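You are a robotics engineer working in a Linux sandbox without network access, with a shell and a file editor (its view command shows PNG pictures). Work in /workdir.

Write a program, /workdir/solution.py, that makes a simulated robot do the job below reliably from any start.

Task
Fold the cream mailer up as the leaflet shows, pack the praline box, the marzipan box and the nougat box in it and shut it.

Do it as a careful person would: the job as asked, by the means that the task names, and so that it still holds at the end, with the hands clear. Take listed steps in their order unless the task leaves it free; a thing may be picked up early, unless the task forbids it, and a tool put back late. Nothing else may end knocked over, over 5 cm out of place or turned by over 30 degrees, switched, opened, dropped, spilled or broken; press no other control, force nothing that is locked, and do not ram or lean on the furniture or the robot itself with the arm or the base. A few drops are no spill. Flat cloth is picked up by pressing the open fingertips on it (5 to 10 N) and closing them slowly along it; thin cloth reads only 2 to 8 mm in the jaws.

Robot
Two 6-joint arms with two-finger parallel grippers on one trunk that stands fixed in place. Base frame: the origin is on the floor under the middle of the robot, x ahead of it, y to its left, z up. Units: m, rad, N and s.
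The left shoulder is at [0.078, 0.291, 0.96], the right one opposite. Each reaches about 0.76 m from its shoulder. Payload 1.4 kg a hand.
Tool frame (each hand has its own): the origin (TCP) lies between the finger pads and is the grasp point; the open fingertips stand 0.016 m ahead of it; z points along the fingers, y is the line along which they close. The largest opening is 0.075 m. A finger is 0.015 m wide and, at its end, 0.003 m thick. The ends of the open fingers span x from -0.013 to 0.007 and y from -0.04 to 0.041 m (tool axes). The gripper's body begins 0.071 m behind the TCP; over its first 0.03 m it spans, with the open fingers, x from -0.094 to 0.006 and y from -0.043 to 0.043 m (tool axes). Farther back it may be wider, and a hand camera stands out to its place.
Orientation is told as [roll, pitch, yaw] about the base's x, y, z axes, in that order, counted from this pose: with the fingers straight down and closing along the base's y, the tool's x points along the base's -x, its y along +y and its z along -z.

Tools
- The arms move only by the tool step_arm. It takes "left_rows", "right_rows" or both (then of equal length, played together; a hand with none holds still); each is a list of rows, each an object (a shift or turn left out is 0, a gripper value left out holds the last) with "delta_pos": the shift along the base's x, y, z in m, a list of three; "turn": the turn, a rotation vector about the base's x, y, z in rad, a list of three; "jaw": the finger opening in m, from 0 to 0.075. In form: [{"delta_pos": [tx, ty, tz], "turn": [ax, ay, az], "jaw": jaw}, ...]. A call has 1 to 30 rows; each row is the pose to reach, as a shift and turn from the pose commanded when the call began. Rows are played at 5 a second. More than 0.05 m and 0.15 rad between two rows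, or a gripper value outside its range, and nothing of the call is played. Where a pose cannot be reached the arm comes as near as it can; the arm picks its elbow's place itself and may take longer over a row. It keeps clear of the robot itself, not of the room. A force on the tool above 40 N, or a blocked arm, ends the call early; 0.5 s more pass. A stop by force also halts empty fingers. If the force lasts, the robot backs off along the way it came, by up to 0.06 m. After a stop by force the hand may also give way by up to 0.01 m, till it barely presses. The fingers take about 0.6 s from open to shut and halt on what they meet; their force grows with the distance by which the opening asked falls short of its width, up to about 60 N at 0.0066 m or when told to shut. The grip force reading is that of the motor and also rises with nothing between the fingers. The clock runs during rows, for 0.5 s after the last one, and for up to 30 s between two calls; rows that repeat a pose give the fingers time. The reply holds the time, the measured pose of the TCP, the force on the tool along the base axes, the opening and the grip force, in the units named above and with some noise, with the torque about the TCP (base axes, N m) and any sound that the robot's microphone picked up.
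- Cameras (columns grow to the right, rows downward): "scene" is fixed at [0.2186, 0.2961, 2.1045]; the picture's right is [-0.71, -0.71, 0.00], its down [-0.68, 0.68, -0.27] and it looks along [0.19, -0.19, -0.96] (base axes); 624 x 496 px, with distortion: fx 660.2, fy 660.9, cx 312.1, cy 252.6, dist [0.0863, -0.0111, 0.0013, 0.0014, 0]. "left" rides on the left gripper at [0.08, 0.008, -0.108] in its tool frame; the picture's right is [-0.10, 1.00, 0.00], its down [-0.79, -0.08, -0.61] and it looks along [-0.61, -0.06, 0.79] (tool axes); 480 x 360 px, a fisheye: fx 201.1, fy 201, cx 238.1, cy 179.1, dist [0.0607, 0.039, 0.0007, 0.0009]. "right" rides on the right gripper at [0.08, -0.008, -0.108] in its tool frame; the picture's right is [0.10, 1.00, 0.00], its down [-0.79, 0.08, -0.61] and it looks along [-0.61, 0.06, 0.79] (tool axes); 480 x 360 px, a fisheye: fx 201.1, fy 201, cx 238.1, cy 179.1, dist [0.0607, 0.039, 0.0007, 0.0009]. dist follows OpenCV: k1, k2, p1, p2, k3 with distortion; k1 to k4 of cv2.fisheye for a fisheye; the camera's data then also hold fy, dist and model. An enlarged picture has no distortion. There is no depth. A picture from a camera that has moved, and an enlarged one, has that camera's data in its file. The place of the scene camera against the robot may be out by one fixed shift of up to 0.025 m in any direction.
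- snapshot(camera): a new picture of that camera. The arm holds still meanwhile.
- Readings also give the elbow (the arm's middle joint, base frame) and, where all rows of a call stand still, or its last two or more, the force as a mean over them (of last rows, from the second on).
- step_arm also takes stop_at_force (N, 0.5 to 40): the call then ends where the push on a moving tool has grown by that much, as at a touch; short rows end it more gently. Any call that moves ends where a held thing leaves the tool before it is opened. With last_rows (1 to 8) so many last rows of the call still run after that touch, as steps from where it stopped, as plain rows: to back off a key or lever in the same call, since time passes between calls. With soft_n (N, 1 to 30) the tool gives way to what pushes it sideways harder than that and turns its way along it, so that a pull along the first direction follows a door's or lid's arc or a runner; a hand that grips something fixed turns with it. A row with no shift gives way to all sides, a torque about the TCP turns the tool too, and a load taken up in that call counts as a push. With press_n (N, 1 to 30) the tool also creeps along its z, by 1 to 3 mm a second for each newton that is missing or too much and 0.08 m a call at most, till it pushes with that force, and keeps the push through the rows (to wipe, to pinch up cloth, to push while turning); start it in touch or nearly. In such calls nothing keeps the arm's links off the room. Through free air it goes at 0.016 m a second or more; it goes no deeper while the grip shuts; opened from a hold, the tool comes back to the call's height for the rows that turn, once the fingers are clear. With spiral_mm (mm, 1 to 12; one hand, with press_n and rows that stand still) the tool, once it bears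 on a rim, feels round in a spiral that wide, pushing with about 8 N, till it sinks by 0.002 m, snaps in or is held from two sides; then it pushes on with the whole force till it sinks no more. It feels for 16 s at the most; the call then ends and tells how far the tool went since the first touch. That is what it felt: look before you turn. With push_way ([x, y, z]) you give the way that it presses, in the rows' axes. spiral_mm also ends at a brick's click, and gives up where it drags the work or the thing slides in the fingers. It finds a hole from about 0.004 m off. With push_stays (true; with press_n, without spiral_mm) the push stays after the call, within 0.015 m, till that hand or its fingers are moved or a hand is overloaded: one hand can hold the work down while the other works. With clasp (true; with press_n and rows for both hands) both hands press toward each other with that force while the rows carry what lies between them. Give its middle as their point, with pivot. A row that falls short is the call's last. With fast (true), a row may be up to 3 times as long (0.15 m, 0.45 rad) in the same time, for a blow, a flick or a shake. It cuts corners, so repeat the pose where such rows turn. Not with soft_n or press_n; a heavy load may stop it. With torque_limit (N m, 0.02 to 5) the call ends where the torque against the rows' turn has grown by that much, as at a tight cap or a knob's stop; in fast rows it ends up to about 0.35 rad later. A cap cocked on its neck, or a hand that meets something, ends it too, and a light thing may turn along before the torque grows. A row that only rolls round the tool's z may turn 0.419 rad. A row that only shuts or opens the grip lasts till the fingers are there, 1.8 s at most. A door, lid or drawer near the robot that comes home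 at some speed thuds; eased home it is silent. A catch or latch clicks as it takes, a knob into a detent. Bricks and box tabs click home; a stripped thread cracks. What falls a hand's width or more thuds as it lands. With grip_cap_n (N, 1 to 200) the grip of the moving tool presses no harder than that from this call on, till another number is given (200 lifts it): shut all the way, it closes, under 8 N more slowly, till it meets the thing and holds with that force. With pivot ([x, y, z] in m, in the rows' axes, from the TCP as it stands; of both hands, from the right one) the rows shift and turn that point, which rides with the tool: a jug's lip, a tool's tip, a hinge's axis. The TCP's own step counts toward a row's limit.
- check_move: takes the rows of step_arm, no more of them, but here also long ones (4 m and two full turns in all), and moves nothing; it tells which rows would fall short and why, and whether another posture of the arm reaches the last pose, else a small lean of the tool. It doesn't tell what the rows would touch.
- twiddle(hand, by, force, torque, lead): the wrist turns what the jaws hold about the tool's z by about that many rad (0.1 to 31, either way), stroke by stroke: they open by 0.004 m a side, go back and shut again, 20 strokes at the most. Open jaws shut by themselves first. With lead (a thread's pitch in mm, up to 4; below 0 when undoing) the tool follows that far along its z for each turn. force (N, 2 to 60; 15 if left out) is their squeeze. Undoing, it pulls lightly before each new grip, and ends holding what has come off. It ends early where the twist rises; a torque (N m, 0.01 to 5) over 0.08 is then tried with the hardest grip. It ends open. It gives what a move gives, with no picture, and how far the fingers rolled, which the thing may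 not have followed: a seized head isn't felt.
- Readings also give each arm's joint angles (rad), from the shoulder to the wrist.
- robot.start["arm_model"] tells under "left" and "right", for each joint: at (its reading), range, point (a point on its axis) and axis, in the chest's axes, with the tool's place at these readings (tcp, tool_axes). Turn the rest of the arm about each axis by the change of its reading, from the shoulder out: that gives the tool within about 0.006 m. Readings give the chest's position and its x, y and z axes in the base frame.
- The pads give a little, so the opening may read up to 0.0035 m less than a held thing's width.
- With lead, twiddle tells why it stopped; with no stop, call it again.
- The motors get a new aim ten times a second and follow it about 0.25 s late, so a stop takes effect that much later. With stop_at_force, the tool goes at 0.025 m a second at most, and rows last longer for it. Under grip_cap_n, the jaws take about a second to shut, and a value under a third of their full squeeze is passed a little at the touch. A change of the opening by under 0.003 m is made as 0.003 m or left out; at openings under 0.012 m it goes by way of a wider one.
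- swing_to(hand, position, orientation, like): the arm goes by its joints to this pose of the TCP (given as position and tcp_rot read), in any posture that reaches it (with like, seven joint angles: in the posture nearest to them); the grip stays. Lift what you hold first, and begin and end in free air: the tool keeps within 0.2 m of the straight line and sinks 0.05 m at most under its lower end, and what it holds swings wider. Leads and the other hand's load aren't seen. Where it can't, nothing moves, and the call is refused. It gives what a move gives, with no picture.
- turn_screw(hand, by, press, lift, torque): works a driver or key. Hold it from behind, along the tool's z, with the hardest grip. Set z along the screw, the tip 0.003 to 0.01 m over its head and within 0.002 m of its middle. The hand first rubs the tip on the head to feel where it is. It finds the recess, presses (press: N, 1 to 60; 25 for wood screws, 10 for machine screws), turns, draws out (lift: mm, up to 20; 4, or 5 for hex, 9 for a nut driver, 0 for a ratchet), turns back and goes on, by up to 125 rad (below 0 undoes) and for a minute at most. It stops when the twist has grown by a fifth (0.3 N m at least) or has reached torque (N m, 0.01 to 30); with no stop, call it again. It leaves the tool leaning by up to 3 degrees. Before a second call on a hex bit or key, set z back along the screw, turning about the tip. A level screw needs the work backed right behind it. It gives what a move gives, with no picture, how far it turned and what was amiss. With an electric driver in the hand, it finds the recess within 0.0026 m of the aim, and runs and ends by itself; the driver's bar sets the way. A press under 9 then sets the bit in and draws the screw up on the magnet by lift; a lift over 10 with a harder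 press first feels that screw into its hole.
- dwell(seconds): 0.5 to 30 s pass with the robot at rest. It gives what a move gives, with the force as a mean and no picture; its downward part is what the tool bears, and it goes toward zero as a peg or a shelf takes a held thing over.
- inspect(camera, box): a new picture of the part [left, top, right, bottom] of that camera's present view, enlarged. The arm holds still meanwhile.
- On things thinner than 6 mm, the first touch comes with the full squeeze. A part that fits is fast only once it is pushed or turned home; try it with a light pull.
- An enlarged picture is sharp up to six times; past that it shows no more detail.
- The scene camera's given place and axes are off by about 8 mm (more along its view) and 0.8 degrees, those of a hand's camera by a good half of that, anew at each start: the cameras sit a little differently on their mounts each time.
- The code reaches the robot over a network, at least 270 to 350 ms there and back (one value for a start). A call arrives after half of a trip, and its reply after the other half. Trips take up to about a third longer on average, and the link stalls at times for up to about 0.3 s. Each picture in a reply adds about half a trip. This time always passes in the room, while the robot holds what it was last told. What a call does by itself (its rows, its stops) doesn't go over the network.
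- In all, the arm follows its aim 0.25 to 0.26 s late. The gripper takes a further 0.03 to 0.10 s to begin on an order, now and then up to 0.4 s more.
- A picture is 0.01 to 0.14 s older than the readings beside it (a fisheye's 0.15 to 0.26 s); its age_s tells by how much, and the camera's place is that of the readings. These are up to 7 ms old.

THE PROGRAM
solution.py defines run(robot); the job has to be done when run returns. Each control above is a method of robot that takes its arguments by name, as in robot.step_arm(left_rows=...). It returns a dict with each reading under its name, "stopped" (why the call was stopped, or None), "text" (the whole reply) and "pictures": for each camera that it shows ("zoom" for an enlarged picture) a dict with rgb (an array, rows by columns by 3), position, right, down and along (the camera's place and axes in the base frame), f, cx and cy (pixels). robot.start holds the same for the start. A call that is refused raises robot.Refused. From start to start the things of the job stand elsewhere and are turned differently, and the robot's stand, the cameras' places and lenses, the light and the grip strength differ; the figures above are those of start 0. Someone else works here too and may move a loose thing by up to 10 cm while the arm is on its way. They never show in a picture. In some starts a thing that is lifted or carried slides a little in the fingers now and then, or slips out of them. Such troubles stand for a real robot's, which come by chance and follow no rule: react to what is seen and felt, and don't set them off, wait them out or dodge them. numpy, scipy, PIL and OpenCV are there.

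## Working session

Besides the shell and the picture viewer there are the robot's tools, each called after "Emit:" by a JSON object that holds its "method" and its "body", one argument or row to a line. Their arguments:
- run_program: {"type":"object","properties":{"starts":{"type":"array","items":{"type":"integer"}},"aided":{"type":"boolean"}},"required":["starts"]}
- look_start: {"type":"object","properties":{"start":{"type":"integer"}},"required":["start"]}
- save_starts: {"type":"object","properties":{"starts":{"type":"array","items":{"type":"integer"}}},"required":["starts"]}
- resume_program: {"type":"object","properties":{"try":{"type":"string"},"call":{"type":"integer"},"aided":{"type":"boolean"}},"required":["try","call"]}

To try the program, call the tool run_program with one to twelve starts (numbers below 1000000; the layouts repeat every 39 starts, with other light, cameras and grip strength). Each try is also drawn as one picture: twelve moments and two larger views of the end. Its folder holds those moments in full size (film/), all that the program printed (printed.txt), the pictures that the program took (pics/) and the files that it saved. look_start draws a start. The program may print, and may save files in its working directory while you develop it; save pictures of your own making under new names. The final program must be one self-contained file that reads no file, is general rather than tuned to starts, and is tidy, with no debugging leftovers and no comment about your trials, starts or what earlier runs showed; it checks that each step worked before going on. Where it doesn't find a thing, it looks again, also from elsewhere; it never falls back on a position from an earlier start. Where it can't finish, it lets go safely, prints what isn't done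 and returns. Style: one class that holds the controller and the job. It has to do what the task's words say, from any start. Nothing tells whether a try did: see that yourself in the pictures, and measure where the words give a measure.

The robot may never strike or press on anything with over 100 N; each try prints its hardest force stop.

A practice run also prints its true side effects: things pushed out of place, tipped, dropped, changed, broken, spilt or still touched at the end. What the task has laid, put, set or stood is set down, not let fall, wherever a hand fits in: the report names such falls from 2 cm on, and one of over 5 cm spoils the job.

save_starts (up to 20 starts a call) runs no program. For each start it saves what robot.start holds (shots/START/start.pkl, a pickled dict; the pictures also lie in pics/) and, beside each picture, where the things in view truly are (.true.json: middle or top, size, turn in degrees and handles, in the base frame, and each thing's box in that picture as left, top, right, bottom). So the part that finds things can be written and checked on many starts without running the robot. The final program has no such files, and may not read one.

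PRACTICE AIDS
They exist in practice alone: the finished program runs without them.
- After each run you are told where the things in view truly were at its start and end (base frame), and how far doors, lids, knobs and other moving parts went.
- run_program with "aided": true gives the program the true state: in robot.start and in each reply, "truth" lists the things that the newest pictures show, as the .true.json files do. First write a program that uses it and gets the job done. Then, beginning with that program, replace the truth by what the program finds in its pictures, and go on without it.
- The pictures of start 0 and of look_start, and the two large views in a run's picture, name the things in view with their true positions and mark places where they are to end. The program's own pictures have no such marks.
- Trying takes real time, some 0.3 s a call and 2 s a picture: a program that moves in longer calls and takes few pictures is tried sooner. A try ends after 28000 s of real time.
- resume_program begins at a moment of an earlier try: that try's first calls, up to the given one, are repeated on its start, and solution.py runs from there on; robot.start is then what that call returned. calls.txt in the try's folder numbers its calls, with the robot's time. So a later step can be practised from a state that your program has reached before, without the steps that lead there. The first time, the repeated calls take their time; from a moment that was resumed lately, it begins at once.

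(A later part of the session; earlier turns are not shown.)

```bash
cd /workdir; sed -n '1,135p;250,548p' dev/job.py
```

```text
"""Fold the mailer as its leaflet shows, pack the three treat boxes and shut it."""
import re
from collections import Counter
from contextlib import suppress
from functools import cache
from itertools import product, takewhile

import cv2
import numpy as np
from scipy.spatial import cKDTree
from scipy.spatial.transform import Rotation, Slerp

HANDS = ("left", "right")
TABLE = 0.72
UP = np.array([0.0, 0.0, 1.0])
TIP = np.array([0.0, 0.0, 0.016])
DOWNWARD = np.diag([-1.0, 1.0, -1.0])
JOINTS = [0, 1, 3, 4, 5, 6]
STIFFNESS = np.array([80.0, 80.0, 80.0, 12.0, 10.0, 10.0])
FRICTION_LAG = np.array([4.0, 13.0, 8.0, 10.0, 9.0, 7.0]) * 1e-3
UNSEEN_GIVE = np.array([0.0, 0.0, 0.0, 0.01, 0.01, 0.01])
STRAIGHT_ELBOW = 0.25
HALF_CARD = 0.0015
OTHER = {"left": "right", "right": "left"}
SIGN = {"left": -1, "right": 1}
SIDE = (" outer", " top", " inner")
EARS = (" front ear", " back ear")
OPEN = 0.03
FLOOR_SPOTS = sorted(product((0, -30, 30, -60, 60), (0, -22, 22, -34, -42)), key=lambda spot: np.hypot(*spot))
HOLD_WAYS = sorted(product((0, -30, 30, -60, 60, -90, 90, -120, 120), (0, 12, -12, 23, -23, 33, -33), (0, -10, -20, -30, 10)),
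                   key=lambda way: np.hypot(*way[1:]))
# Rolling a side up: its three creases' angles, the finger's distance down the inner wall, the hand's lean.
SIDE_ROLL = ((14, 3, 3, 47, 55), (40, 8, 8, 46, 50), (65, 8, 8, 44, 44), (90, 12, 8, 42, 35), (90, 44, 13, 42, 24),
             (90, 74, 14, 42, 12), (90, 86, 30, 42, 6), (90, 90, 50, 43, 2), (90, 88, 72, 45, 0))
RESTING = (-1.25, 1.8)
ELASTIC = 11.0
KEPT = 0.6
SLIP = 0.45
YIELD = 18.0
EAR_PEAK = 156.0
WING_UP = 92.0
TIPPED = 12.0
PAST_UPRIGHT = 98.0
LIFTED = 56.0
TOP_SPOTS = [(81, -8), (78, 16), (83, -22), (80, 24), (77, -14)]
DRAG_GRIP = 10.0
SWAY = 99.0
# Leading the back wall over: its angle, and those of the lid, the wing and the ears that the table bends.
BACK_COURSE = ((35, 0, 25, 0), (70, 0, 5, 0), (100, 0, 0, 0), (134, -34, -8, 0), (162, -62, -15, -75))
# The lid's flaps: the least angle at which each goes into the box, and how far it is swung over.
FLAPS = {"tuck": (68, 164), "left wing": (83, 165), "right wing": (83, 165)}
PUSH_SPOTS = {"front ear": (126, -87), "back ear": (126, 87), "back": (75, 90), "wing": (123, 170), "tuck": (-25, 265)}
MOST_TRIES = 6
ROOMY = 12.0
HOOK = 28.0
TREATS = {"praline box": (0.020, 0.037, 0.0095), "marzipan box": (0.020, 0.038, 0.0085), "nougat box": (0.019, 0.036, 0.0085)}
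SLOT = {"praline box": -46, "marzipan box": 46, "nougat box": 0}
# Green and blue against red, on a log scale and against the card's.
TINTS = {"praline box": (-0.35, -0.87), "marzipan box": (-0.47, -1.65), "nougat box": (0.13, -0.3), "card": (0, 0), "shade": (-0.1, -0.3)}
GENTLE = 10.0
BOARD = 0.01
# Ways to look at something: distance, lean back, lean outward, turn about the fingers.
PARKS = [(0.26, 12, 38), (0.28, 0, 32), (0.28, 26, 44)]
SURVEY_WAYS = [(0.24, 0, 10, 0), (0.17, 8, 8, 0), (0.13, 15, 20, 70), (0.13, 25, -10, -35), (0.14, 15, 45, 0)]
LOOKOUTS = [(0.25, 0.52, 0), (0.32, 0.2, 0), (0.4, 0.1, 14)]
VIAS = [(0, 0.1, 0.24), (-0.06, 0.2, 0.2), (-0.08, 0.1, 0.3)]
SEARCH_SPOTS = [(0.47, -0.22), (0.36, -0.24), (0.58, -0.2), (0.45, -0.05), (0.47, -0.36), (0.42, 0.12)]

g=lambda v:','.join(f'{x:.0f}' for x in v)


def turn(vector):
    return cv2.Rodrigues(np.asarray(vector, float))[0]


def linked(axes, points, angles, parents):
    """Rotations and shifts of links that each turn about a line on their parent; the first has none."""
    skew = axes[:, [[0, 2, 1], [2, 0, 0], [1, 0, 0]]] * [[0, -1, 1], [1, 0, -1], [-1, 1, 0]]
    change = np.sin(angles)[:, None, None] * skew + (1 - np.cos(angles))[:, None, None] * (skew @ skew)
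    poses = np.zeros((len(axes), 4, 4))
    poses[:, :3] = np.concatenate([change, -change @ points[..., None]], 2)
    poses += np.eye(4)
    for k in range(1, len(poses)):
        poses[k] = poses[parents[k]] @ poses[k]
    return poses[:, :3, :3], poses[:, :3, 3]


def turn_of(matrix):
    return Rotation.from_matrix(matrix).as_rotvec()


def unit(vector):
    return vector / np.linalg.norm(vector, axis=-1, keepdims=True)


def wrapped(angle):
    return (angle + np.pi) % (2 * np.pi) - np.pi


def sind(angle):
    return np.sin(np.radians(angle))


def cosd(angle):
    return np.cos(np.radians(angle))


def make_panels():
    """The blank in mm, u to the right and v toward the lid: parent, hinge point, hinge axis, outline."""
    def whole(half):
        return half + [(-u, v) for u, v in half[::-1]]

    notch = [(11 * cosd(a), -117.8 + 11 * sind(a)) for a in (0, 30, 60)]
    tuck = [(73.5, 221.2), (73.5, 258.4), (71.8, 266.6), (67, 273.9), (59.6, 278.8), (51.3, 280.4)]
    ear = [(85, 57.8), (133.1, 57.8), (137.2, 62), (137.2, 100), (111.7, 114.3), (85, 115.6)]
    outer = [(88.3, 54.3), (95, 56), (153, 56), (153, -56), (95, -56), (88.3, -54.3)]
    top = [(151.3, 52), (158.1, 52), (158.1, -52), (151.3, -52)]
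    inner = [(158.1, 51.6), (221.7, 48.6), (221.7, -48.6), (158.1, -51.6)]
    wing = [(77, 120.6), (85.7, 121.8), (95, 125.2), (105.2, 131.6), (115.6, 141.5), (125, 153),
            (132.9, 165.3), (132.9, 197.3), (77, 217.3)]
    panels = {
        "floor": (None, (0, 0), (1, 0), whole([(88.3, -54), (88.3, 54)])),
        "front": ("floor", (0, -54), (-1, 0), whole([(86.7, -54), (86.7, -117.8)] + notch)),
        "back": ("floor", (0, 54), (1, 0), whole([(86.7, 54), (86.7, 118)])),
        "lid": ("back", (0, 117.4), (1, 0), whole([(78.7, 117.4), (78.7, 222.8)])),
        "tuck": ("lid", (0, 221.2), (1, 0), whole(tuck)),
    }
    for s, side in ((1, "right"), (-1, "left")):
        for name, parent, hinge, outline, flip in (
                ("front ear", "front", 85, ear, -1), ("back ear", "back", 85, ear, 1),
                ("outer", "floor", 88.3, outer, 1), ("top", side + " outer", 151.3, top, 1),
                ("inner", side + " top", 158.1, inner, 1), ("wing", "lid", 77, wing, 1)):
            panels[side + " " + name] = (parent, (s * hinge, 0), (0, -s), [(s * u, flip * v) for u, v in outline])
    return panels

class Setback(Exception):
    """A step cannot go on as planned."""


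class MailerJob:
    def __init__(self, robot):
        self.robot = robot
        self.reading = robot.start
        self.state = np.zeros(FOLD.stop)
        self.cov = np.diag(np.r_[ARM_SPREAD, ARM_SPREAD, 1.0, 1.0, 1.0, np.full(len(NAMES), 1e-4)] ** 2)
        self.chain, self.mount, self.lens = {}, {}, {}
        self.sent, self.last, self.jaw, self.trim = {}, {}, {}, {}
        self.blocks = {"platform": PLATFORM}
        self.rests = dict.fromkeys(NAMES, 0.0)
        self.held, self.carried = {}, None
        self.table_edge = 0.31
        self.wood = {}
        self.latched, self.packed, self.clicks = set(), set(), 0
        self.tries, self.stumbles, self.stood, self.daring = Counter(), 0, 0.0, 0.0
        self.seen = np.zeros(len(NAMES))
        self.lag = {hand: np.array([FRICTION_LAG, FRICTION_LAG]) for hand in HANDS}
        for hand in HANDS:
            self.learn_arm(hand)
            self.resync(hand)

    # ---- the arms ----

    def learn_arm(self, hand):
        start = self.robot.start
        model, picture = start["arm_model"][hand], start["pictures"][hand]
        chest = np.array(start["chest position"])
        self.chain[hand] = dict(
            at=np.array(model["at"])[JOINTS], limits=np.array(model["range"])[JOINTS],
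            points=np.array(model["point"])[JOINTS] + chest, axes=unit(np.array(model["axis"])[JOINTS]),
            tcp=np.array(model["tcp"]) + chest, tool=turn(turn_of(np.array(model["tool_axes"]).T)),
            rest=np.array([0.6 if hand == "left" else -0.6, 0.5, 1.2, 0.8, 1.57, 0.0]))
        self.chain[hand]["limits"][2, 0] = STRAIGHT_ELBOW
        place, axes = self.read_pose(hand)
        camera = np.c_[picture["right"], picture["down"], picture["along"]]
        self.mount[hand] = self.lens[hand] = (axes.T @ (picture["position"] - place), turn(turn_of(axes.T @ camera)))

    def read_pose(self, hand):
        axes = Rotation.from_euler("xyz", self.reading[hand + "_tcp_rot"]).as_matrix() @ DOWNWARD
        return np.array(self.reading[hand + "_position"]), axes

    def read_joints(self, hand):
        guess = np.array(self.reading[hand + "_joint angles"])[JOINTS]
        return self.inverse(hand, *self.read_pose(hand), guess)[0]

    def forward(self, hand, q):
        chain = self.chain[hand]
        rots, shifts = linked(chain["axes"], chain["points"], q - chain["at"], range(-1, 5))
        points, axes = ((rots @ chain[key][..., None])[..., 0] for key in ("points", "axes"))
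        return rots[-1] @ chain["tcp"] + shifts[-1], rots[-1] @ chain["tool"], points + shifts, axes

    def inverse(self, hand, place, axes, q):
        limits = self.chain[hand]["limits"]
        for _ in range(40):
            here, rot, points, hinges = self.forward(hand, q)
            error = np.concatenate([place - here, 0.2 * cv2.Rodrigues(axes @ rot.T)[0].ravel()])
            if np.abs(error).max() < 1e-5:
                break
            jac = np.concatenate([np.cross(hinges, here - points), 0.2 * hinges], 1).T
            step = jac.T @ np.linalg.solve(jac @ jac.T + 1e-5 * np.eye(6), error)
            q = np.clip(q + step * min(1, 0.4 / np.abs(step).max()), limits[:, 0] - 0.1, limits[:, 1] + 0.1)
        return q, np.linalg.norm(error)

    def sag(self, hand, q):
        """How far the wrist hangs under the hand's weight without its motors telling."""
        place, axes, points, hinges = self.forward(hand, q)
        return UNSEEN_GIVE * (np.cross(hinges, place + axes @ (-0.03, 0, -0.12) - points) @ (-11 * UP))

    def true_pose(self, hand, q, state=None):
        errors = (self.state if state is None else state)[ARM[hand]]
        place, axes = self.forward(hand, q + errors[:6] + self.sag(hand, q))[:2]
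        base, tilt = self.chain[hand]["points"][0], turn(errors[9:12])
        tip = base + tilt @ (place + axes @ TIP - base) + errors[6:9] + errors[18:]
        axes = turn(errors[15:18]) @ tilt @ axes
        return tip - axes @ TIP, axes

    def joints_for(self, hand, place, axes, guess):
        """The readings at which the tool truly has this pose, and whether the arm gets there."""
        errors, limits = self.state[ARM[hand]], self.chain[hand]["limits"]
        base, tilt = self.chain[hand]["points"][0], turn(errors[9:12])
        tip = base + tilt.T @ (place + axes @ TIP - errors[6:9] - errors[18:] - base)
        axes = tilt.T @ turn(-errors[15:18]) @ axes
        q, miss = self.inverse(hand, tip - axes @ TIP, axes, guess + errors[:6])
        q = q - errors[:6] - self.sag(hand, q)
        return q, miss < 1e-3 and (q > limits[:, 0] + 0.02).all() and (q < limits[:, 1] - 0.02).all()

    def pose(self, hand):
        return self.true_pose(hand, self.read_joints(hand))

    def resync(self, hand):
        self.last[hand] = dict(q=self.read_joints(hand), jaw=self.reading[hand + "_width"], at=TIP, load=np.zeros(6),
                               way=np.zeros(6))
        self.jaw[hand], self.trim[hand] = self.last[hand]["jaw"], np.zeros(6)

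    def anchor(self, hand):
        """Command the pose that is read, so that it is known what the next rows count from."""
        reading, pose = self.reading, self.read_pose(hand)
        with suppress(self.robot.Refused):
            self.reading = self.robot.swing_to(hand=hand, position=reading[hand + "_position"], orientation=reading[hand + "_tcp_rot"],
                                               like=reading[hand + "_joint angles"])
        self.sent[hand], self.jaw[hand] = pose, -1.0

    def plan(self, hand, aims, pace):
        """Rows of joint readings that lead through the aims: straight lines, or by the joints for a swing."""
        rows = [self.last[hand]]
        for aim in aims:
            old = rows[-1]
            place, axes = self.true_pose(hand, old["q"])
            at, load, jaw = aim.get("at", TIP), aim.get("load", np.zeros(6)), aim.get("jaw", old["jaw"])
            start = place + axes @ at
            end, twist = aim.get("point", start), turn_of(aim.get("axes", axes) @ axes.T)
            step = aim.get("pace", pace) / 1000
            count = max(np.linalg.norm(end - start) / step, np.linalg.norm(twist) / min(0.11, 0.03 + 4 * step),
                        np.linalg.norm((load - old["load"])[:3]) / 3, aim.get("rows", 1))
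            if aim.get("swing"):
                goal = self.reach(hand, end - aim["axes"] @ at, aim["axes"], self.chain[hand]["rest"])
                count = max(count, np.abs(goal - old["q"]) @ (14, 14, 10, 5, 5, 3) / 1.5, np.abs(goal - old["q"]).max() * 10)
            count = int(np.ceil(count - 1e-6))
            parts = np.arange(1, count + 1) / count
            if aim is aims[-1] and np.linalg.norm(end - start) / count > 0.007:
                parts = np.r_[parts[:-1], 1 - 0.4 / count, 1 - 0.12 / count, 1]
            for part in parts:
                if aim.get("swing"):
                    q = old["q"] + part * (goal - old["q"])
                else:
                    rot = turn(twist * part) @ axes
                    q = self.reach(hand, start + (end - start) * part - rot @ at, rot, rows[-1]["q"])
                rows.append(dict(q=q, at=at, load=old["load"] + (load - old["load"]) * part, folds=aim.get("folds", {}),
                                 jaw=old["jaw"] + (jaw - old["jaw"]) * part if aim.get("ease") else jaw,
                                 way=np.clip(rows[-1]["way"] + (q - rows[-1]["q"]) / 0.0015, -1, 1)))
        return rows

    def reach(self, hand, place, axes, guess):
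        q, possible = self.joints_for(hand, place, axes, guess)
        if not possible:
            raise Setback(f"the {hand} hand cannot reach {np.round(place, 3)} {np.round(q, 2)}")
        return q

    def leverage(self, hand, row):
        """How the row's tool point shifts and turns with each joint."""
        place, axes, points, hinges = self.forward(hand, row["q"])
        return np.c_[np.cross(hinges, place + axes @ row["at"] - points), hinges]

    def command(self, hand, row):
        """The pose to ask for so that the soft joints come to the row's readings and push with its load."""
        lag = row["way"] * np.where(row["way"] > 0, *self.lag[hand])
        give = self.leverage(hand, row) @ row["load"] / STIFFNESS
        q = row["q"] + give / max(1, np.abs(give).max() / 0.15) + lag + self.trim[hand]
        limits = self.chain[hand]["limits"]
        return self.forward(hand, np.clip(q, limits[:, 0] + 0.01, limits[:, 1] - 0.01))[:2]

    def force(self, hand):
        """The force that the tool exerts, from how far the joints stay behind their command."""
        row, q = self.last[hand], self.read_joints(hand)
        behind = self.inverse(hand, *self.sent[hand], q)[0] - q - row["way"] * np.where(row["way"] > 0, *self.lag[hand])
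        weight = 1 / FRICTION_LAG
        return np.linalg.lstsq(self.leverage(hand, dict(row, q=q))[:, :3] * (weight / STIFFNESS)[:, None], behind * weight)[0]

    def move(self, ways, pace=30, trimmed=False, cap=200):
        """Play each hand's aims; pace is the longest step of a row in mm, cap the hardest grip in N."""
        plans = {hand: self.plan(hand, aims, pace) for hand, aims in ways.items()}
        length = max(map(len, plans.values()))
        for hand, rows in plans.items():
            rows += rows[-1:] * (length + 1 - len(rows))
            self.trim[hand] = self.trim[hand] * trimmed
        orders = [{hand: (*self.command(hand, rows[i]), rows[i]) for hand, rows in plans.items()} for i in range(1, length + 1)]
        self.stumbles = 0
        while orders:
            orders = self.play(orders, cap)

    def travel(self, ways):
        """Move through free air, and learn from where the joints come to rest how much they stick."""
        before = {hand: self.last[hand]["q"] for hand in ways}
        self.move(ways)
        for hand in ways:
            row = self.last[hand]
            short = (row["q"] - self.read_joints(hand)) * row["way"]
            for j in np.flatnonzero(((row["q"] - before[hand]) * row["way"] > 0.04) & (np.abs(row["way"]) == 1)):
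                shares = (0.4, 0.2) if row["way"][j] > 0 else (0.2, 0.4)
                self.lag[hand][:, j] = np.clip(self.lag[hand][:, j] + np.multiply(shares, np.clip(short[j], -0.01, 0.01)), 0, 0.03)

    def correct(self, hand, firm=None):
        """Trim the commands by what the joints fall short, except along a firm contact. Gives the miss in mm."""
        row = self.last[hand]
        short, lever = row["q"] - self.read_joints(hand), self.leverage(hand, row)[:, :3]
        if firm is not None:
            torque = lever @ firm
            short -= torque / STIFFNESS * (torque @ short) / (torque @ (torque / STIFFNESS))
        self.trim[hand] = np.clip(self.trim[hand] + short, -3 / STIFFNESS - 0.01, 3 / STIFFNESS + 0.01)
        return np.linalg.norm(short @ lever) * 1000

    def steer(self, hand, aims, chunk=3, pace=8, within=2.0, tries=3, trimmed=False, cap=200):
        """Lead one hand through the aims in short stretches, correcting it by its readings."""
        for first in range(0, len(aims), chunk):
            stretch = aims[first:first + chunk]
            partner = {OTHER[hand]: [aim["partner"] for aim in stretch]} if "partner" in stretch[0] else {}
            self.move({hand: stretch} | partner, pace, trimmed or first > 0, cap)
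            miss = self.correct(hand, stretch[-1].get("firm"))
        for _ in range(tries):
            if miss < within:
                break
            self.move({hand: [dict(aims[-1], swing=False, rows=1)]}, pace, True, cap)
            miss = self.correct(hand, aims[-1].get("firm"))

    def cut_up(self, orders):
        """Steps through the ordered poses that are short enough for a row, each with the number of orders done by then."""
        poses = self.sent
        for done, order in enumerate(orders):
            gaps = {hand: (place - poses[hand][0], turn_of(axes @ poses[hand][1].T)) for hand, (place, axes, _) in order.items()}
            parts = 1 + int(max(max(np.linalg.norm(shift) / 0.046, np.linalg.norm(twist) / 0.14) for shift, twist in gaps.values()))
            for part in np.arange(1, parts + 1) / parts:
                yield done + int(part), {hand: (poses[hand][0] + part * shift, turn(part * twist) @ poses[hand][1], order[hand][2])
                                         for hand, (shift, twist) in gaps.items()}
            poses = order

    def play(self, orders, cap):
        """Make one call of the orders, and give those that are left."""
        steps, calls = list(self.cut_up(orders[:30]))[:30], {}
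        for hand in orders[0]:
            (origin, basis), calls[hand + "_rows"] = self.sent[hand], []
            for place, axes, row in (step[hand] for _, step in steps):
                order = dict(delta_pos=(place - origin).tolist(), turn=turn_of(axes @ basis.T).tolist())
                if abs(row["jaw"] - self.jaw[hand]) >= 0.003:
                    order["jaw"] = self.jaw[hand] = float(row["jaw"])
                calls[hand + "_rows"].append(order)
                self.sent[hand], self.last[hand] = (place, axes), dict(row, folds={})
                self.set_folds(row.get("folds", {}))
        self.reading = self.robot.step_arm(**calls, grip_cap_n=GENTLE if self.carried else cap)
        self.clicks += self.reading["text"].count("click")
        stop = self.reading["stopped"]
        halted = [hand for hand in HANDS if stop or f"{hand} hand out of reach" in self.reading["text"]]
        if not halted:
            return orders[steps[-1][0]:]
        idle, row = {hand: (*self.sent[hand], self.last[hand]) for hand in HANDS}, self.harmless(stop or "")
        for hand in halted:
            self.anchor(hand)
        self.stumbles += 1
        if row and self.stumbles < 4:
            print('   stumble', stop[:70])
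            return [idle | order for order in orders[min(max(1, steps[min(row, len(steps)) - 1][0]), len(orders) - 1):]]
        for hand in halted:
            self.resync(hand)
        raise Setback(stop or f"the {halted[0]} hand fell short")

    def harmless(self, stop):
        """The row at which a call stopped, if only card slid out of idle fingers or a hand met what it was to press on."""
        row, hand, why = (re.findall(r"row (\d+) \((\w+) hand\): the (held|arm)", stop) or [(0, "left", "")])[0]
        if why == "held":
            return int(row) * (hand not in self.held and not self.carried)
        return int(row) * (self.last[hand]["load"][2] < -5)

    # ---- the mailer's own frame: mm, u to its right, v toward its lid, heights above the table ----

    def fold(self, name):
        return float(np.degrees(self.state[FOLD][NAMES.index(name)]))

    def set_folds(self, folds):
        for name, angle in folds.items():
            self.state[FOLD][NAMES.index(name)] = np.radians(angle)

    def basis(self):
        return turn(UP * self.state[PLACE][2])

    def world(self, point):
        return np.r_[self.state[PLACE][:2], TABLE] + self.basis() @ point / 1000

    def local(self, point):
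        return (point - np.r_[self.state[PLACE][:2], TABLE]) @ self.basis() * 1000

    @staticmethod
    def attitude(heading=0.0, lean_u=0.0, lean_v=0.0):
        """Fingers down with the camera in front, turned by the heading, then the wrist leant toward u and v."""
        down = np.array([[0.0, -1.0, 0.0], [-1.0, 0.0, 0.0], [0.0, 0.0, -1.0]])
        return turn(np.radians([-lean_v, lean_u, 0])) @ turn(UP * np.radians(heading)) @ down

    def aim(self, point, axes=None, jaw=None, force=(0, 0, 0), torque=(0, 0, 0), at=(0, 0, 16), **more):
        """A waypoint: the tool's point `at` is to be at this point and exert this force and torque."""
        basis = self.basis()
        more.update(point=self.world(point), at=np.array(at) / 1000, load=np.r_[basis @ force, basis @ torque])
        if axes is not None:
            more["axes"] = basis @ axes
        if "firm" in more:
            more["firm"] = basis @ more["firm"]
        if jaw is not None:
            more["jaw"] = jaw / 1000
        return more

    # ---- seeing ----

    def frames(self, state=None):
        """Rotation and shift that carry each panel from the flat drawing to where it is."""
        state = self.state if state is None else state
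        (x, y, yaw), (rots, shifts) = state[PLACE], linked(AXES, HINGES, state[FOLD] * (np.arange(len(NAMES)) > 0), PARENTS)
        basis = turn(UP * yaw)
        return basis @ rots, shifts @ basis.T + (x, y, TABLE + HALF_CARD)
```

```bash
cd /workdir; sed -n '949,1097p;1173,1560p' dev/job.py
```

```text
    def scene(self, folds, place=None, tip=("front", 0.0)):
        """The panels' frames with these crease angles, at this place, with the floor tipped up about a crease."""
        state = self.state.copy()
        state[PLACE] = state[PLACE] if place is None else place
        for name, angle in folds.items():
            state[FOLD][NAMES.index(name)] = np.radians(angle)
        (rots, shifts), k = self.frames(state), NAMES.index(tip[0])
        hinge, rot = rots[0] @ HINGES[k] + shifts[0], turn(-np.radians(tip[1]) * rots[0] @ AXES[k])
        return rot @ rots, hinge + (shifts - hinge) @ rot.T

    def body(self, hand, q, jaw):
        """Points on the hand and the forearm, and round the wrist those that only the other arm has to keep off."""
        place, axes = self.true_pose(hand, q)
        joints = self.forward(hand, q)[2]
        centres = np.r_[np.linspace(joints[2], joints[3], 6), joints[4:]]
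        return np.r_[place + (HAND + jaw * HAND_SIDE) @ axes.T, (centres[:, None] + 0.042 * BALL).reshape(-1, 3),
                     joints[4] + 0.058 * BALL.repeat(2, 0)]

    def obstacle(self, hand):
        return cKDTree(self.body(hand, self.last[hand]["q"], self.last[hand]["jaw"]))

    def room(self, points, scene, touch, other, least=-np.inf):
        """The least spare distance in mm, up to a roomy one. touch tells, by panel, how much of the fingers may meet it."""
        (rots, shifts), reach = scene, FROM_TIP[:len(points)]
        spare = min(ROOMY, (points[reach >= touch.get("table", 0), 2].min() - TABLE) * 1000 - 4)
        if other is not None and spare >= least:
            spare = min(spare, other.query(points[::2], eps=0.1, distance_upper_bound=(22 + ROOMY) / 1000)[0].min() * 1000 - 22)
        if spare < least:
            return spare
        heights = points @ rots[:, :, 2].T - (shifts * rots[:, :, 2]).sum(1)
        near, panel = np.nonzero((np.abs(heights) < (5 + ROOMY) / 1000) & (reach[:, None] >= [touch.get(name, 0) for name in NAMES]))
        local = np.einsum("ni,nij->nj", points[near] - shifts[panel], rots[panel])
        spare = np.hypot(look_up(GAPS, local, panel) / 2, local[:, 2] * 1000).min(initial=spare + 5) - 5
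        low, high = points.min(0) - 0.025, points.max(0) + 0.025
        for name, (centre, yaw, half) in self.blocks.items():
            extent = np.abs(frame := turn(UP * yaw)) @ half
            if (centre + extent > low).all() and (centre - extent < high).all():
                beyond = np.abs(frame.T @ (points[reach >= touch.get(name, 0)] - centre).T) - half[:, None]
                spare = min(spare, beyond.max(0).min() * 1000 - (3 if name in TREATS else 8))
        return spare

    def slack(self, hand, q):
        """How far the joints are from their stops, on a scale like that of the room."""
        limits = self.chain[hand]["limits"]
        stops = np.minimum(q - limits[:, 0], limits[:, 1] - q) - (0.1, 0.1, 0.2, 0.08, 0.15, 0.08)
        return min(70 * stops.min(), self.own_room(hand, q))

    def own_room(self, hand, q):
        """The spare distance in mm between the hand and its own upper arm."""
        if q[2] < 2.1:
            return ROOMY
        place, axes, joints, _ = self.forward(hand, q)
        upper = np.r_[np.linspace(joints[0] - 0.05 * UP, joints[1], 5), np.linspace(joints[1], joints[2], 10)]
        return cKDTree(upper).query(place + HAND[::3] @ axes.T)[0].min() * 1000 - 54

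    def rehearse(self, hand, aims, other=None, least=0.0):
        """The spare room at each aim, up to the first that cannot be taken, and the arm's points there."""
        q, spares, bodies, least, before = self.chain[hand]["rest"], [], [], max(least, 0) - self.daring, None
        for aim in aims:
            place = aim["point"] - aim["axes"] @ aim["at"]
            glove = place + (HAND + aim["jaw"] * HAND_SIDE) @ aim["axes"].T
            if aim["axes"][2, 2] > 0.35 or self.room(glove, aim["scene"], aim.get("touch", {}), other, least) < least:
                break
            q, possible = self.joints_for(hand, place, aim["axes"], q)
            if not possible or self.slack(hand, q) < -self.daring:
                break
            points = self.body(hand, q, aim["jaw"])
            steps = [points]
            if aim["scene"] is before:
                steps += list(np.linspace(bodies[-1], points, 2 + int(np.abs(points - bodies[-1]).max() / 0.011))[1:-1])
            spare, before = min(self.room(step, aim["scene"], aim.get("touch", {}), other) for step in steps), aim["scene"]
            if spare < -self.daring:
                break
            spares.append(min(spare, self.slack(hand, q)))
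            bodies.append(points)
        return spares, bodies

    def insist(self, plan, *given):
        """Make a plan that was found possible before, with a little less room to spare if need be."""
        try:
            return plan(*given)
        except Setback:
            self.daring = 4.0
            return plan(*given)
        finally:
            self.daring = 0.0

    def go_to(self, hand, aim):
        """Bring the hand to the aim through free air, by the shortest way that is clear."""
        def detours(axes):
            return [np.zeros(3), 0.06 * UP, -0.06 * axes[:, 2], 0.13 * UP, 0.08 * UP - 0.09 * axes[:, 2]]

        place, axes = self.true_pose(hand, self.last[hand]["q"])
        scene, other, best = self.scene({}), self.obstacle(OTHER[hand]), (np.inf, [dict(aim, swing=True)])
        middle = (place + aim["point"]) / 2
        vias = [None] + [np.array([middle[0] + x, middle[1] - SIGN[hand] * y, TABLE + z]) for x, y, z in VIAS]
        for via, (rise, fall) in product(vias, sorted(product(detours(axes), detours(aim["axes"])), key=np.linalg.norm)):
            if best[0] < 3 or via is not None and np.linalg.norm([rise, fall]) > 0.1:
                continue
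            way = [dict(point=place + axes @ TIP + rise)] * bool(rise.any())
            way += [] if via is None else [dict(point=via, axes=self.leant(hand, via), swing=True)]
            way += [dict(aim, point=aim["point"] + fall, swing=True)] + [aim] * bool(fall.any())
            try:
                rows = self.plan(hand, way, 30)
            except Setback:
                continue
            joints, cost = np.concatenate([np.linspace(a["q"], b["q"], 3)[1:] for a, b in zip(rows, rows[1:])]), 0.01 * len(rows)
            for i, q in enumerate(joints):
                wanted = min(1.5 * i, 1.5 * (len(joints) - 1 - i), 9)
                room = self.room(self.body(hand, q, rows[1 + i // 2]["jaw"]), scene, aim.get("touch", {}) if wanted < 9 else {}, other)
                cost += max(0, wanted - min(room, self.own_room(hand, q)))
                if cost > best[0]:
                    break
            else:
                best = (cost, way)
        if best[0] > 40: print('  tight way', hand, round(best[0], 0))
        self.travel({hand: best[1]})

    def get_to(self, hand, aim):
        """Go to the aim if there is one; gives whether the hand has come there."""
        try:
            if aim:
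                self.go_to(hand, aim)
        except Setback:
            return False
        return bool(aim)

    def vantage(self, hand, target, far, ahead, aside, spin=0):
        """An aim from which the open hand looks at the target from so far off, back and outward by about these angles, or None."""
        across, scene = unit(np.cross(target - self.chain[hand]["points"][0], UP)), self.scene({})
        for lean, squint in sorted(product((0, 8, -8, 16, -16, 24, -24, 32, 40), (0, 12, 24, 34)), key=lambda way: np.hypot(way[0], way[1] / 2)):
            line, axes = (turn(across * np.radians(lean)) @ turn(np.radians([SIGN[hand] * angle, -ahead, 0]))
                          @ turn(UP * np.radians(SIGN[hand] * spin)) @ DOWNWARD for angle in (aside, max(aside - squint, 0)))
            aim = dict(point=target - far * line[:, 2], axes=axes, at=TIP, jaw=0.075, scene=scene)
            if aim["point"][2] > TABLE + 0.08 and sum(self.rehearse(hand, [aim], self.obstacle(OTHER[hand]))[0]) > 8:
                return aim
        return None

    def park(self, hand, first=0):
        """Stand off to the hand's own side, with the camera on the mailer."""
        rots, shifts = self.scene({})
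        middle = ((rots[EDGE_PANEL] @ EDGE_POINT[..., None])[..., 0] + shifts[EDGE_PANEL]).mean(0)
        for way in (PARKS * 2)[first:]:
            if self.get_to(hand, self.vantage(hand, middle, *way)):
                return
        raise Setback(f"the {hand} hand finds no place to look from")

    # ---- keeping track of things ----

    def apart(first, second):
        """How far two places of the mailer put its parts from each other."""
        return np.linalg.norm(np.r_[first[:2] - second[:2], 0.12 * wrapped(first[2] - second[2])])

    def locate(self, views, thorough=False):
        """Find the mailer's place and creases in these pictures, whether or not the last step came off. Gives the fit."""
        expected, found = (self.state.copy(), self.cov.copy()), []
        free = self.free()
        change = (self.state[FOLD] - self.seen) * free
        doubt = np.maximum(np.abs(change) / 2.5, np.radians(np.where(free, 5, 2.5)) * (np.abs(self.state[FOLD]) > 0.1))
        doubt = np.sqrt(np.maximum(doubt ** 2 - np.diag(self.cov)[FOLD], 0)) * [name not in self.latched for name in NAMES]
        chained = np.abs(change[PARENTS]).max() > 0.45
        for shift, yaw, share in ((6, 3, 1.0), (36, 10, 0.8)):
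            for undone in (0, 0.5, 1) if chained else (0,):
                self.state, self.cov = expected[0].copy(), expected[1].copy()
                self.state[FOLD] -= undone * change
                self.loosen(shift, yaw, np.degrees(doubt))
                fit = self.track(views, start=self.search(views))
                found.append((share * self.support(views, self.state).sum() - 8 * (undone > 0), fit, self.state, self.cov))
            _, fit, self.state, self.cov = max(found, key=lambda result: result[0])
            if fit > 0.55:
                break
        if fit < 0.3:
            self.state, self.cov = expected
            return fit
        if thorough:
            self.sweep(views)
        for top, inner in [(side + " top", side + " inner") for side in HANDS if side + " top" not in self.latched]:
            curl = self.fold(top) + self.fold(inner)
            self.set_folds({top: 0.4 * curl, inner: 0.6 * curl})
        self.seen = self.state[FOLD].copy()
        self.rests.update({name: self.fold(name) for name, led in zip(NAMES, self.led()) if not led})
        rots, shifts = self.scene({})
        for hand, (name, _) in self.held.items():
            (place, axes), k = self.true_pose(hand, self.last[hand]["q"]), NAMES.index(name)
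            self.held[hand] = name, ((place + axes @ TIP - shifts[k]) @ rots[k], rots[k].T @ axes)
        return fit

    def led(self):
        """Which creases lie between the floor and a pinched panel."""
        return CARRIES[:, [NAMES.index(name) for name, _ in self.held.values()]].any(1)

    def free(self):
        return np.array([name not in self.latched for name in NAMES]) & ~self.led()

    def glance(self, hand):
        """Check on the mailer from where the hand is."""
        expected = self.state[PLACE].copy()
        if self.locate([self.snap(hand)]) < 0.2 or self.apart(expected, self.state[PLACE]) > 0.025:
            raise Setback("the mailer is not where it was")

    def look(self):
        """Stand off with the free hands and see how the mailer is, from elsewhere if need be."""
        free = sorted(set(HANDS) - set(self.held), key=lambda hand: self.pose(hand)[0][2])
        for first in range(len(PARKS)):
            for hand in free:
                self.park(hand, first)
            if self.locate([self.snap(hand) for hand in free], True) > 0.3:
                return
            self.loosen(20, 8, [10 * (name not in self.latched and abs(self.fold(name)) > 6) for name in NAMES])
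        raise Setback("the mailer cannot be made out")

    def spot_treat(self, view, name):
        """Note where this picture shows a treat's box, if it does."""
        score, centre, yaw = self.search_treat(view, name, TABLE + 0.022)
        old = self.blocks.get(name)
        moved = old is not None and np.linalg.norm((centre - old[0])[:2]) > 0.02
        height = TABLE + TREATS[name][2] + BOARD * (not moved) if moved or old is None else old[0][2]
        clear, centre, yaw = self.fit_treat([view], name, np.r_[centre[:2], height], yaw)
        print(f'{name[:3]} {score:.2f}/{clear:.2f}', end=' ')
        if score > 0.45 and clear > 0.3:
            self.blocks[name] = (centre, yaw, np.array(TREATS[name]))
            return True
        return False

    def find_treat(self, name):
        """Look for a treat's box where it was seen last, then all over the table; the other loose ones are noted too."""
        spots = [self.blocks[name][0][:2]] if name in self.blocks else []
        for x, y in spots + SEARCH_SPOTS:
            if self.get_to("right", self.vantage("right", np.array([x, y, TABLE]), 0.23, 12, 0)):
                view = self.snap("right")
                seen = [other for other in reversed(TREATS) if other not in self.packed and self.spot_treat(view, other)]
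                if name in seen:
                    return
        raise Setback(f"the {name} is nowhere to be seen")

    # ---- ways of handling the card ----

    def course(self, *stops, step=8):
        """Crease angles in small steps from the present ones through the stops."""
        path = [{name: self.fold(name) for stop in stops for name in stop}]
        for stop in stops:
            start = path[-1]
            count = 1 + int(max(abs(angle - start[name]) for name, angle in stop.items()) / step)
            path += [{name: angle + (stop.get(name, angle) - angle) * (i + 1) / count for name, angle in start.items()}
                     for i in range(count)]
        return path

    def at_rest(self, path):
        """Where the creases spring back to after this course."""
        rests = {name: self.rests[name] for name in path[0]}
        for folds in path:
            for name, angle in folds.items():
                way = np.sign(angle - rests[name])
                if abs(angle - rests[name]) > ELASTIC:
                    rests[name] = way * max(way * rests[name], min(way * KEPT * (angle - way * ELASTIC), way * angle - ELASTIC))
        return rests

    def effort(self, name, aim, folds, rests, press):
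        """The force and torque at a pinch that hold the creases bent and press the floor on the table."""
        (rots, shifts), point, rows, wanted = aim["scene"], aim["point"], [], []
        for k in np.flatnonzero(CARRIES[1:, NAMES.index(name)]) + 1:
            hinge, axis = rots[k] @ HINGES[k] + shifts[k], rots[k] @ AXES[k]
            rows.append(np.r_[np.cross(axis, point - hinge), axis] / 0.01)
            bent = folds.get(NAMES[k], self.fold(NAMES[k])) - rests.get(NAMES[k], self.rests[NAMES[k]])
< truncated lines 265-293 >
...1))

    @staticmethod
    def on_panel(name, grasp, scene, jaw=0.0, back=0.0, **more):
        """An aim that rides with a panel, `back` behind the grasp along the fingers."""
        (spot, grip), rot, shift = grasp, scene[0][NAMES.index(name)], scene[1][NAMES.index(name)]
        return dict(point=rot @ (spot - back * grip[:, 2]) + shift, axes=rot @ grip, at=TIP, jaw=jaw, scene=scene,
                    touch=dict.fromkeys([name] + [side + " wing" for side in HANDS if name == "lid"], 72), **more)

    def find_hold(self, hand, bodies, scenes, spots):
        """Aims for pressing the card down with the shut fingers, clear of the other arm's way."""
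        other, best = cKDTree(np.concatenate(bodies + [self.obstacle(OTHER[hand]).data])), (-np.inf, None)
        for spot in spots:
            touch = {name: 14 for name, mask in zip(NAMES, MASKS) if covered(mask, np.array(spot) / 1000 + 0.02 * BALL[:, :2]).any()}
            touch["table"] = 14
            point = self.world(np.r_[spot, 4.0])
            away = (point - self.chain[hand]["points"][0])[:2]
            for way in HOLD_WAYS:
                cost = np.linalg.norm(np.subtract(spot, spots[0])) / 8 + max(0, np.hypot(*way[1:]) - 12) / 2.5
                axes = self.basis() @ self.attitude(*way)
                if 12 - cost <= best[0] or np.linalg.norm(away - 0.2 * axes[:2, 2]) > 0.52:
                    continue
                aim = dict(point=point, axes=axes, at=TIP, jaw=0.0, touch=touch)
                aims = [dict(aim, scene=scene) for scene in scenes[::-1]] + [dict(aim, point=point + h * UP, scene=scenes[0]) for h in (0.02, 0.05)]
                spares = self.rehearse(hand, aims, other, best[0] + cost)[0]
                if len(spares) == len(aims) and min(spares) - cost > best[0]:
                    best = (min(spares) - cost, aim)
        if best[1] is None:
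            raise Setback(f"the {hand} hand finds no spot to hold the mailer down")
        return best[1]

    def press(self, hand, aim, force):
        self.go_to(hand, dict(aim, point=aim["point"] + 0.05 * UP))
        self.move({hand: self.landing(aim, force)}, 15)

    @staticmethod
    def landing(aim, force):
        """Aims that set the fingertips down first and only then bear on them."""
        on = dict(aim, point=aim["point"] - 0.003 * UP, load=np.zeros(6))
        return [dict(on, point=aim["point"] + 0.01 * UP), dict(on, pace=4), dict(on, rows=2), dict(aim, load=np.r_[-force * UP, 0, 0, 0], rows=2)]

    def let_go(self, *hands):
        """Take pressing fingers off the card."""
        tips = {hand: place + axes @ TIP for hand in hands for place, axes in [self.pose(hand)]}
        self.move({hand: [dict(point=tip + 0.004 * UP), dict(point=tip + 0.05 * UP)] for hand, tip in tips.items()}, 15)

    def plan_grip(self, hand, name, start, scenes, bodies):
        """The roomiest pinch on this panel that the hand can keep through the scenes, clear of the other arm's way."""
        other, best = cKDTree(np.concatenate(bodies + [np.zeros((1, 3))])), (0.0, None)
        for grasp in self.pinches(name):
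            spares, bodies = self.rehearse(hand, [self.on_panel(name, grasp, scene, 0.003) for scene in scenes], other)
            come = len(spares) == len(scenes) and self.bodies(hand, [self.on_panel(name, grasp, start, OPEN, back) for back in (0, 0.022, self.clear_of(name))])
            if come:
                best = max(best, (min(come[0], *spares) + 300 * min(0.065, other.query(bodies[0])[0].min()), grasp), key=lambda way: way[0])
        if best[1] is None:
            raise Setback(f"the {hand} hand cannot take the {name}")
        return best[1]

    @staticmethod
    def clear_of(name):
        """How far behind a pinch the fingers are clear of the card."""
        return 0.085 if name == "lid" else 0.045

    def pinch(self, hand, name, grasp):
        self.go_to(hand, self.on_panel(name, grasp, self.scene({}), OPEN, self.clear_of(name)))
        self.glance(hand)
        scene = self.scene({})
        self.steer(hand, [self.on_panel(name, grasp, scene, OPEN, back) for back in (self.clear_of(name), 0)], pace=12)
        self.held[hand] = name, grasp
        self.move({hand: [self.on_panel(name, grasp, scene, 0.008, rows=3, ease=True), self.on_panel(name, grasp, scene, rows=5)]}, trimmed=True)
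        self.check_pinch(hand)

    def gripping(self, hand):
        return self.reading[hand + "_width"] > 0.001

    def check_pinch(self, hand):
        if not self.gripping(hand):
            raise Setback(f"the {hand} hand does not have the {self.held[hand][0]}")

    def holding(self, hand, scene, press=0.0, **more):
        return self.on_panel(*self.held[hand], scene, load=np.r_[-press * UP, 0, 0, 0], **more)

    def lead(self, hand, path, press=0.0, stay=0, heave=lambda folds: 0.0):
        """Lead the creases by the pinched panel along the course, as far as the hand reaches, and stay for so many seconds.

        press is the force on the floor, heave gives a downward force that the creases take on top of their own."""
        (name, grasp), aims = self.held[hand], []
        for count, folds in enumerate(path, 1):
            aim = self.on_panel(name, grasp, self.scene(folds), folds=folds)
            aims.append(dict(aim, load=self.effort(name, aim, folds, self.at_rest(path[:count]), press) - heave(folds) * np.r_[UP, 0, 0, 0]))
        aims[1:] = takewhile(lambda aim: self.joints_for(hand, aim["point"] - aim["axes"] @ TIP, aim["axes"], self.last[hand]["q"])[1], aims[1:])
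        self.move({hand: aims + [dict(aims[-1], rows=2 + 5 * stay)]}, 10)
        self.rests.update(self.at_rest(path[:len(aims)]))
        self.check_pinch(hand)

    def sprung(self):
        """Where the creases that a hand holds would rest without it."""
        return {name: self.rests[name] for name, led in zip(NAMES, self.led()) if led}

    def relax(self, hand):
        self.lead(hand, self.course(self.sprung()))

    def tow(self, hand, goal):
        """Draw the mailer over the table by the pinched panel."""
        places = self.route(goal)
        aims = [self.on_panel(*self.held[hand], self.scene({}, place), load=self.last[hand]["load"]) for place in places]
        self.move({hand: aims + [dict(aims[-1], rows=2)]}, 15)
        self.state[PLACE] = places[-1]
        self.check_pinch(hand)

    def release(self, hand):
        (name, grasp), scene = self.held.pop(hand), self.scene({})
        self.move({hand: [self.on_panel(name, grasp, scene, OPEN, rows=4), self.on_panel(name, grasp, scene, OPEN, self.clear_of(name))]}, 12)

    # ---- moving the mailer ----

    def leeway(self, places):
        """For each place of the mailer, how far it keeps from the things round it, in mm."""
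        card = self.edge_points(*self.scene({}, np.zeros(3)), UP, slice(None, None, 4))[0]
        points = (card[:, 0] + 1j * card[:, 1]) * np.exp(1j * places[:, 2:]) + places[:, :2] @ [[1], [1j]]
        spare = (np.minimum(points.real.mean(1) - 0.02, places[:, 0] + 0.03) - self.table_edge) * 1000
        for centre, yaw, half in self.blocks.values():
            near = (points - centre[:2] @ [1, 1j]) * np.exp(-1j * yaw)
            beside = np.maximum(np.abs(near.real) - half[0], np.abs(near.imag) - half[1])
            spare = np.minimum(spare, np.maximum(beside, card[:, 2] - centre[2] - half[2]).min(1) * 1000)
        return spare

    def suppose(self, places, plan):
        """The first of these places at which the plan can be made, and that plan."""
        state, last = self.state.copy(), dict(self.last)
        for place in places:
            self.state[PLACE] = place
            try:
                return place, plan()
            except Setback:
                continue
            finally:
                self.state, self.last = state.copy(), dict(last)
        raise Setback("the hands find no place where they can work on the mailer")

    def places_near(self, x, y, yaw, inset=0.06):
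        """Free places for the standing mailer, so far in from the table's edge; the nearest to this one first."""
        steps = np.array(list(product((0, -0.025, 0.025, -0.05), (0, 0.04, -0.04, 0.08, 0.12, 0.16, 0.2), (0, -10, 10, -20))))
        steps = steps[np.argsort(np.linalg.norm(steps / (0.025, 0.05, 9), axis=1), kind="stable")]
        places = (steps + (x, y, yaw)) * (1, 1, np.pi / 180)
        return places[(self.leeway(places) > 15) & (places[:, 0] > self.table_edge + inset)][:14]

    def flat_places(self):
        """Free places at which the right hand reaches the wing and can lead it over; the best first."""
        wanted = np.clip(self.table_edge + 0.07, 0.335, 0.365)
        places = np.array([(x, y, np.radians(-107 - (x - 0.325) * 200)) for x in np.arange(0.315, 0.38, 0.01) for y in np.arange(0.16, 0.33, 0.02)])
        cost = np.hypot(2 * (places[:, 0] - wanted), places[:, 1] - 0.2) + 0.01 * np.maximum(25 - self.leeway(places), 0)
        return places[np.argsort(cost)[:8]]

    def arrange(self, plan, places, within=np.inf):
        """Make the plan. If it cannot be made here, or not so near to one of the places, bring the mailer to the first that allows it."""
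        for moves in range(10):
            here, others = self.state[PLACE].copy(), list(places())
            stay = moves > 4 or min((self.apart(here, place) for place in others), default=0) < within
            goal, made = self.suppose([here] + others if stay else others + [here], plan)
            if goal is here:
                return made
            self.bring(goal)
            self.look()
        raise Setback("the mailer does not come to where the hands can work on it")

    def bring(self, goal):
        """Take the mailer toward this place: by a wall or wing if one can be pinched, else by pressing on it."""
        scenes = [self.scene({}, place) for place in self.route(goal)[::-4]]
        ways = list(product(["front"] * (self.fold("front") > 50) + [side + " wing" for side in HANDS if self.fold("back") > 20], HANDS))
        for name, hand in ways:
            try:
                grasp = self.plan_grip(hand, name, self.scene({}), scenes, [])
            except Setback:
                continue
            self.pinch(hand, name, grasp)
            self.tow(hand, goal)
            return self.release(hand)
        self.slide(self.route(goal))

    def route(self, goal):
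        """Places in small steps from the blank's present one to the goal, round what is in the way."""
        start, best = self.state[PLACE].copy(), (np.inf, None)
        start[2] = goal[2] + wrapped(start[2] - goal[2])
        parts = np.linspace(0, 1, 13)[1:, None]
        for *shift, share in [(0, 0, 0.5)] + list(product(np.arange(-0.12, 0.121, 0.04), np.arange(-0.08, 0.161, 0.04), (0, 0.25, 0.5, 0.75, 1))):
            via = np.r_[(start[:2] + goal[:2]) / 2 + shift, start[2] + share * (goal[2] - start[2])]
            places = np.r_[[start], start + parts * (via - start), via + parts * (goal - via)]
            length = np.cumsum(np.r_[0, np.linalg.norm(np.diff(places, axis=0) * (1, 1, 0.15), axis=1)])
            if length[-1] < best[0]:
                spare = self.leeway(places)
                cost = length[-1] + 0.02 * np.maximum(min(25, spare[0], spare[-1]) - 3 - spare, 0).max()
                steps = np.linspace(0, length[-1], 2 + int(length[-1] / 0.012))
                if cost < best[0]:
                    best = (cost, np.array([np.interp(steps, length, column) for column in places.T]).T)
        return best[1]

    def plan_slide(self, places):
        """Tracks for both hands' fingertips on the flat card, along as many of the places as they can follow."""
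        spots = np.stack(np.meshgrid(np.arange(-0.2, 0.21, 0.02), np.arange(-0.1, 0.27, 0.02)), -1).reshape(-1, 2)
        raised = CARRIES[np.abs(self.state[FOLD]) > 0.15].any(0)
        flat = BLANK * (GAPS[raised].min(0, initial=255) > 60)
        spots = spots[covered(flat, spots[:, None] + 0.016 * BALL[:, :2]).all(1)] @ [1, 1j]
        turns, middles = np.exp(1j * places[:, 2:]), places[:, :2] @ [[1], [1j]]
        tracks = spots * turns + middles
        travel = np.abs(tracks - tracks[0])
        tracks += (SLIP + 0.01 / (travel + 0.015)) * (tracks - tracks[0])
        under = (tracks - middles) / turns
        doubt = 0.01 + 0.15 * travel[..., None, None]
        astray = ~covered(flat, np.stack([under.real, under.imag], -1)[:, :, None] + doubt * BALL[:, :2]).all(-1)
        strain = {}
        for hand in HANDS:
            far = np.abs(tracks - self.chain[hand]["points"][0][:2] @ [1, 1j])
            strain[hand] = np.max([(far - 0.44) / 0.16, (0.32 - far) / 0.08, astray * 2.0,
                                   (max(0.28, self.table_edge + 0.02) + 0.03 - tracks.real) / 0.03], 0)
        apart = tracks[:, :, None] - tracks[:, None]
        worst = np.maximum(np.maximum(strain["left"][:, :, None], strain["right"][:, None]),
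                           np.maximum((0.27 - np.abs(apart)) / 0.08, (0.22 - apart.imag) / 0.1))
        worst, scene = np.maximum.accumulate(worst), self.scene({})
        for count in range(np.sum(worst.min((1, 2)) < 1), 1, -1):
            for pair in np.argsort(worst[count - 1], axis=None)[:min(8, np.sum(worst[count - 1] < 1))]:
                ways = {hand: [dict(point=point, axes=self.leant(hand, point), at=TIP, jaw=0.0, scene=scene, touch=dict.fromkeys(NAMES + ["table"], 30))
                               for track in tracks[:count, pick] for point in [np.array([track.real, track.imag, TABLE + 0.004])]]
                        for hand, pick in zip(HANDS, np.unravel_index(pair, worst.shape[1:]))}
                arms = [[self.bodies(hand, [ways[hand][k]]) for hand in HANDS] for k in (0, count // 2, -1)]
                if all(left and right and cKDTree(left[1][0]).query(right[1][0])[0].min() > 0.045 for left, right in arms):
                    return ways
        raise Setback("the hands cannot both reach the blank")

    def slide(self, places, force=8.0):
        """Press the blank with both hands and draw it along."""
        ways = self.plan_slide(places)
        for hand in sorted(HANDS, key=lambda hand: -self.obstacle(OTHER[hand]).query(ways[hand][0]["point"] + 0.1 * UP)[0]):
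            self.go_to(hand, dict(ways[hand][0], point=ways[hand][0]["point"] + 0.04 * UP))
        self.move({hand: self.landing(way[0], force) for hand, way in ways.items()}, 15)
        for way in ways.values():
            for aim, step in zip(way, np.gradient([aim["point"] for aim in way], axis=0)):
                aim["load"] = np.r_[force * (0.4 * unit(step + 1e-9) - UP), 0, 0, 0]
        self.move({hand: way + [dict(way[-1], rows=2), dict(way[-1], load=np.r_[-force * UP, 0, 0, 0], rows=2)]
                   for hand, way in ways.items()})
        self.let_go(*HANDS)
        goal = places[len(ways["left"]) - 1]
        self.loosen(500 * self.apart(places[0], goal) ** 0.5 / 12, 5)
        self.state[PLACE] = goal
```

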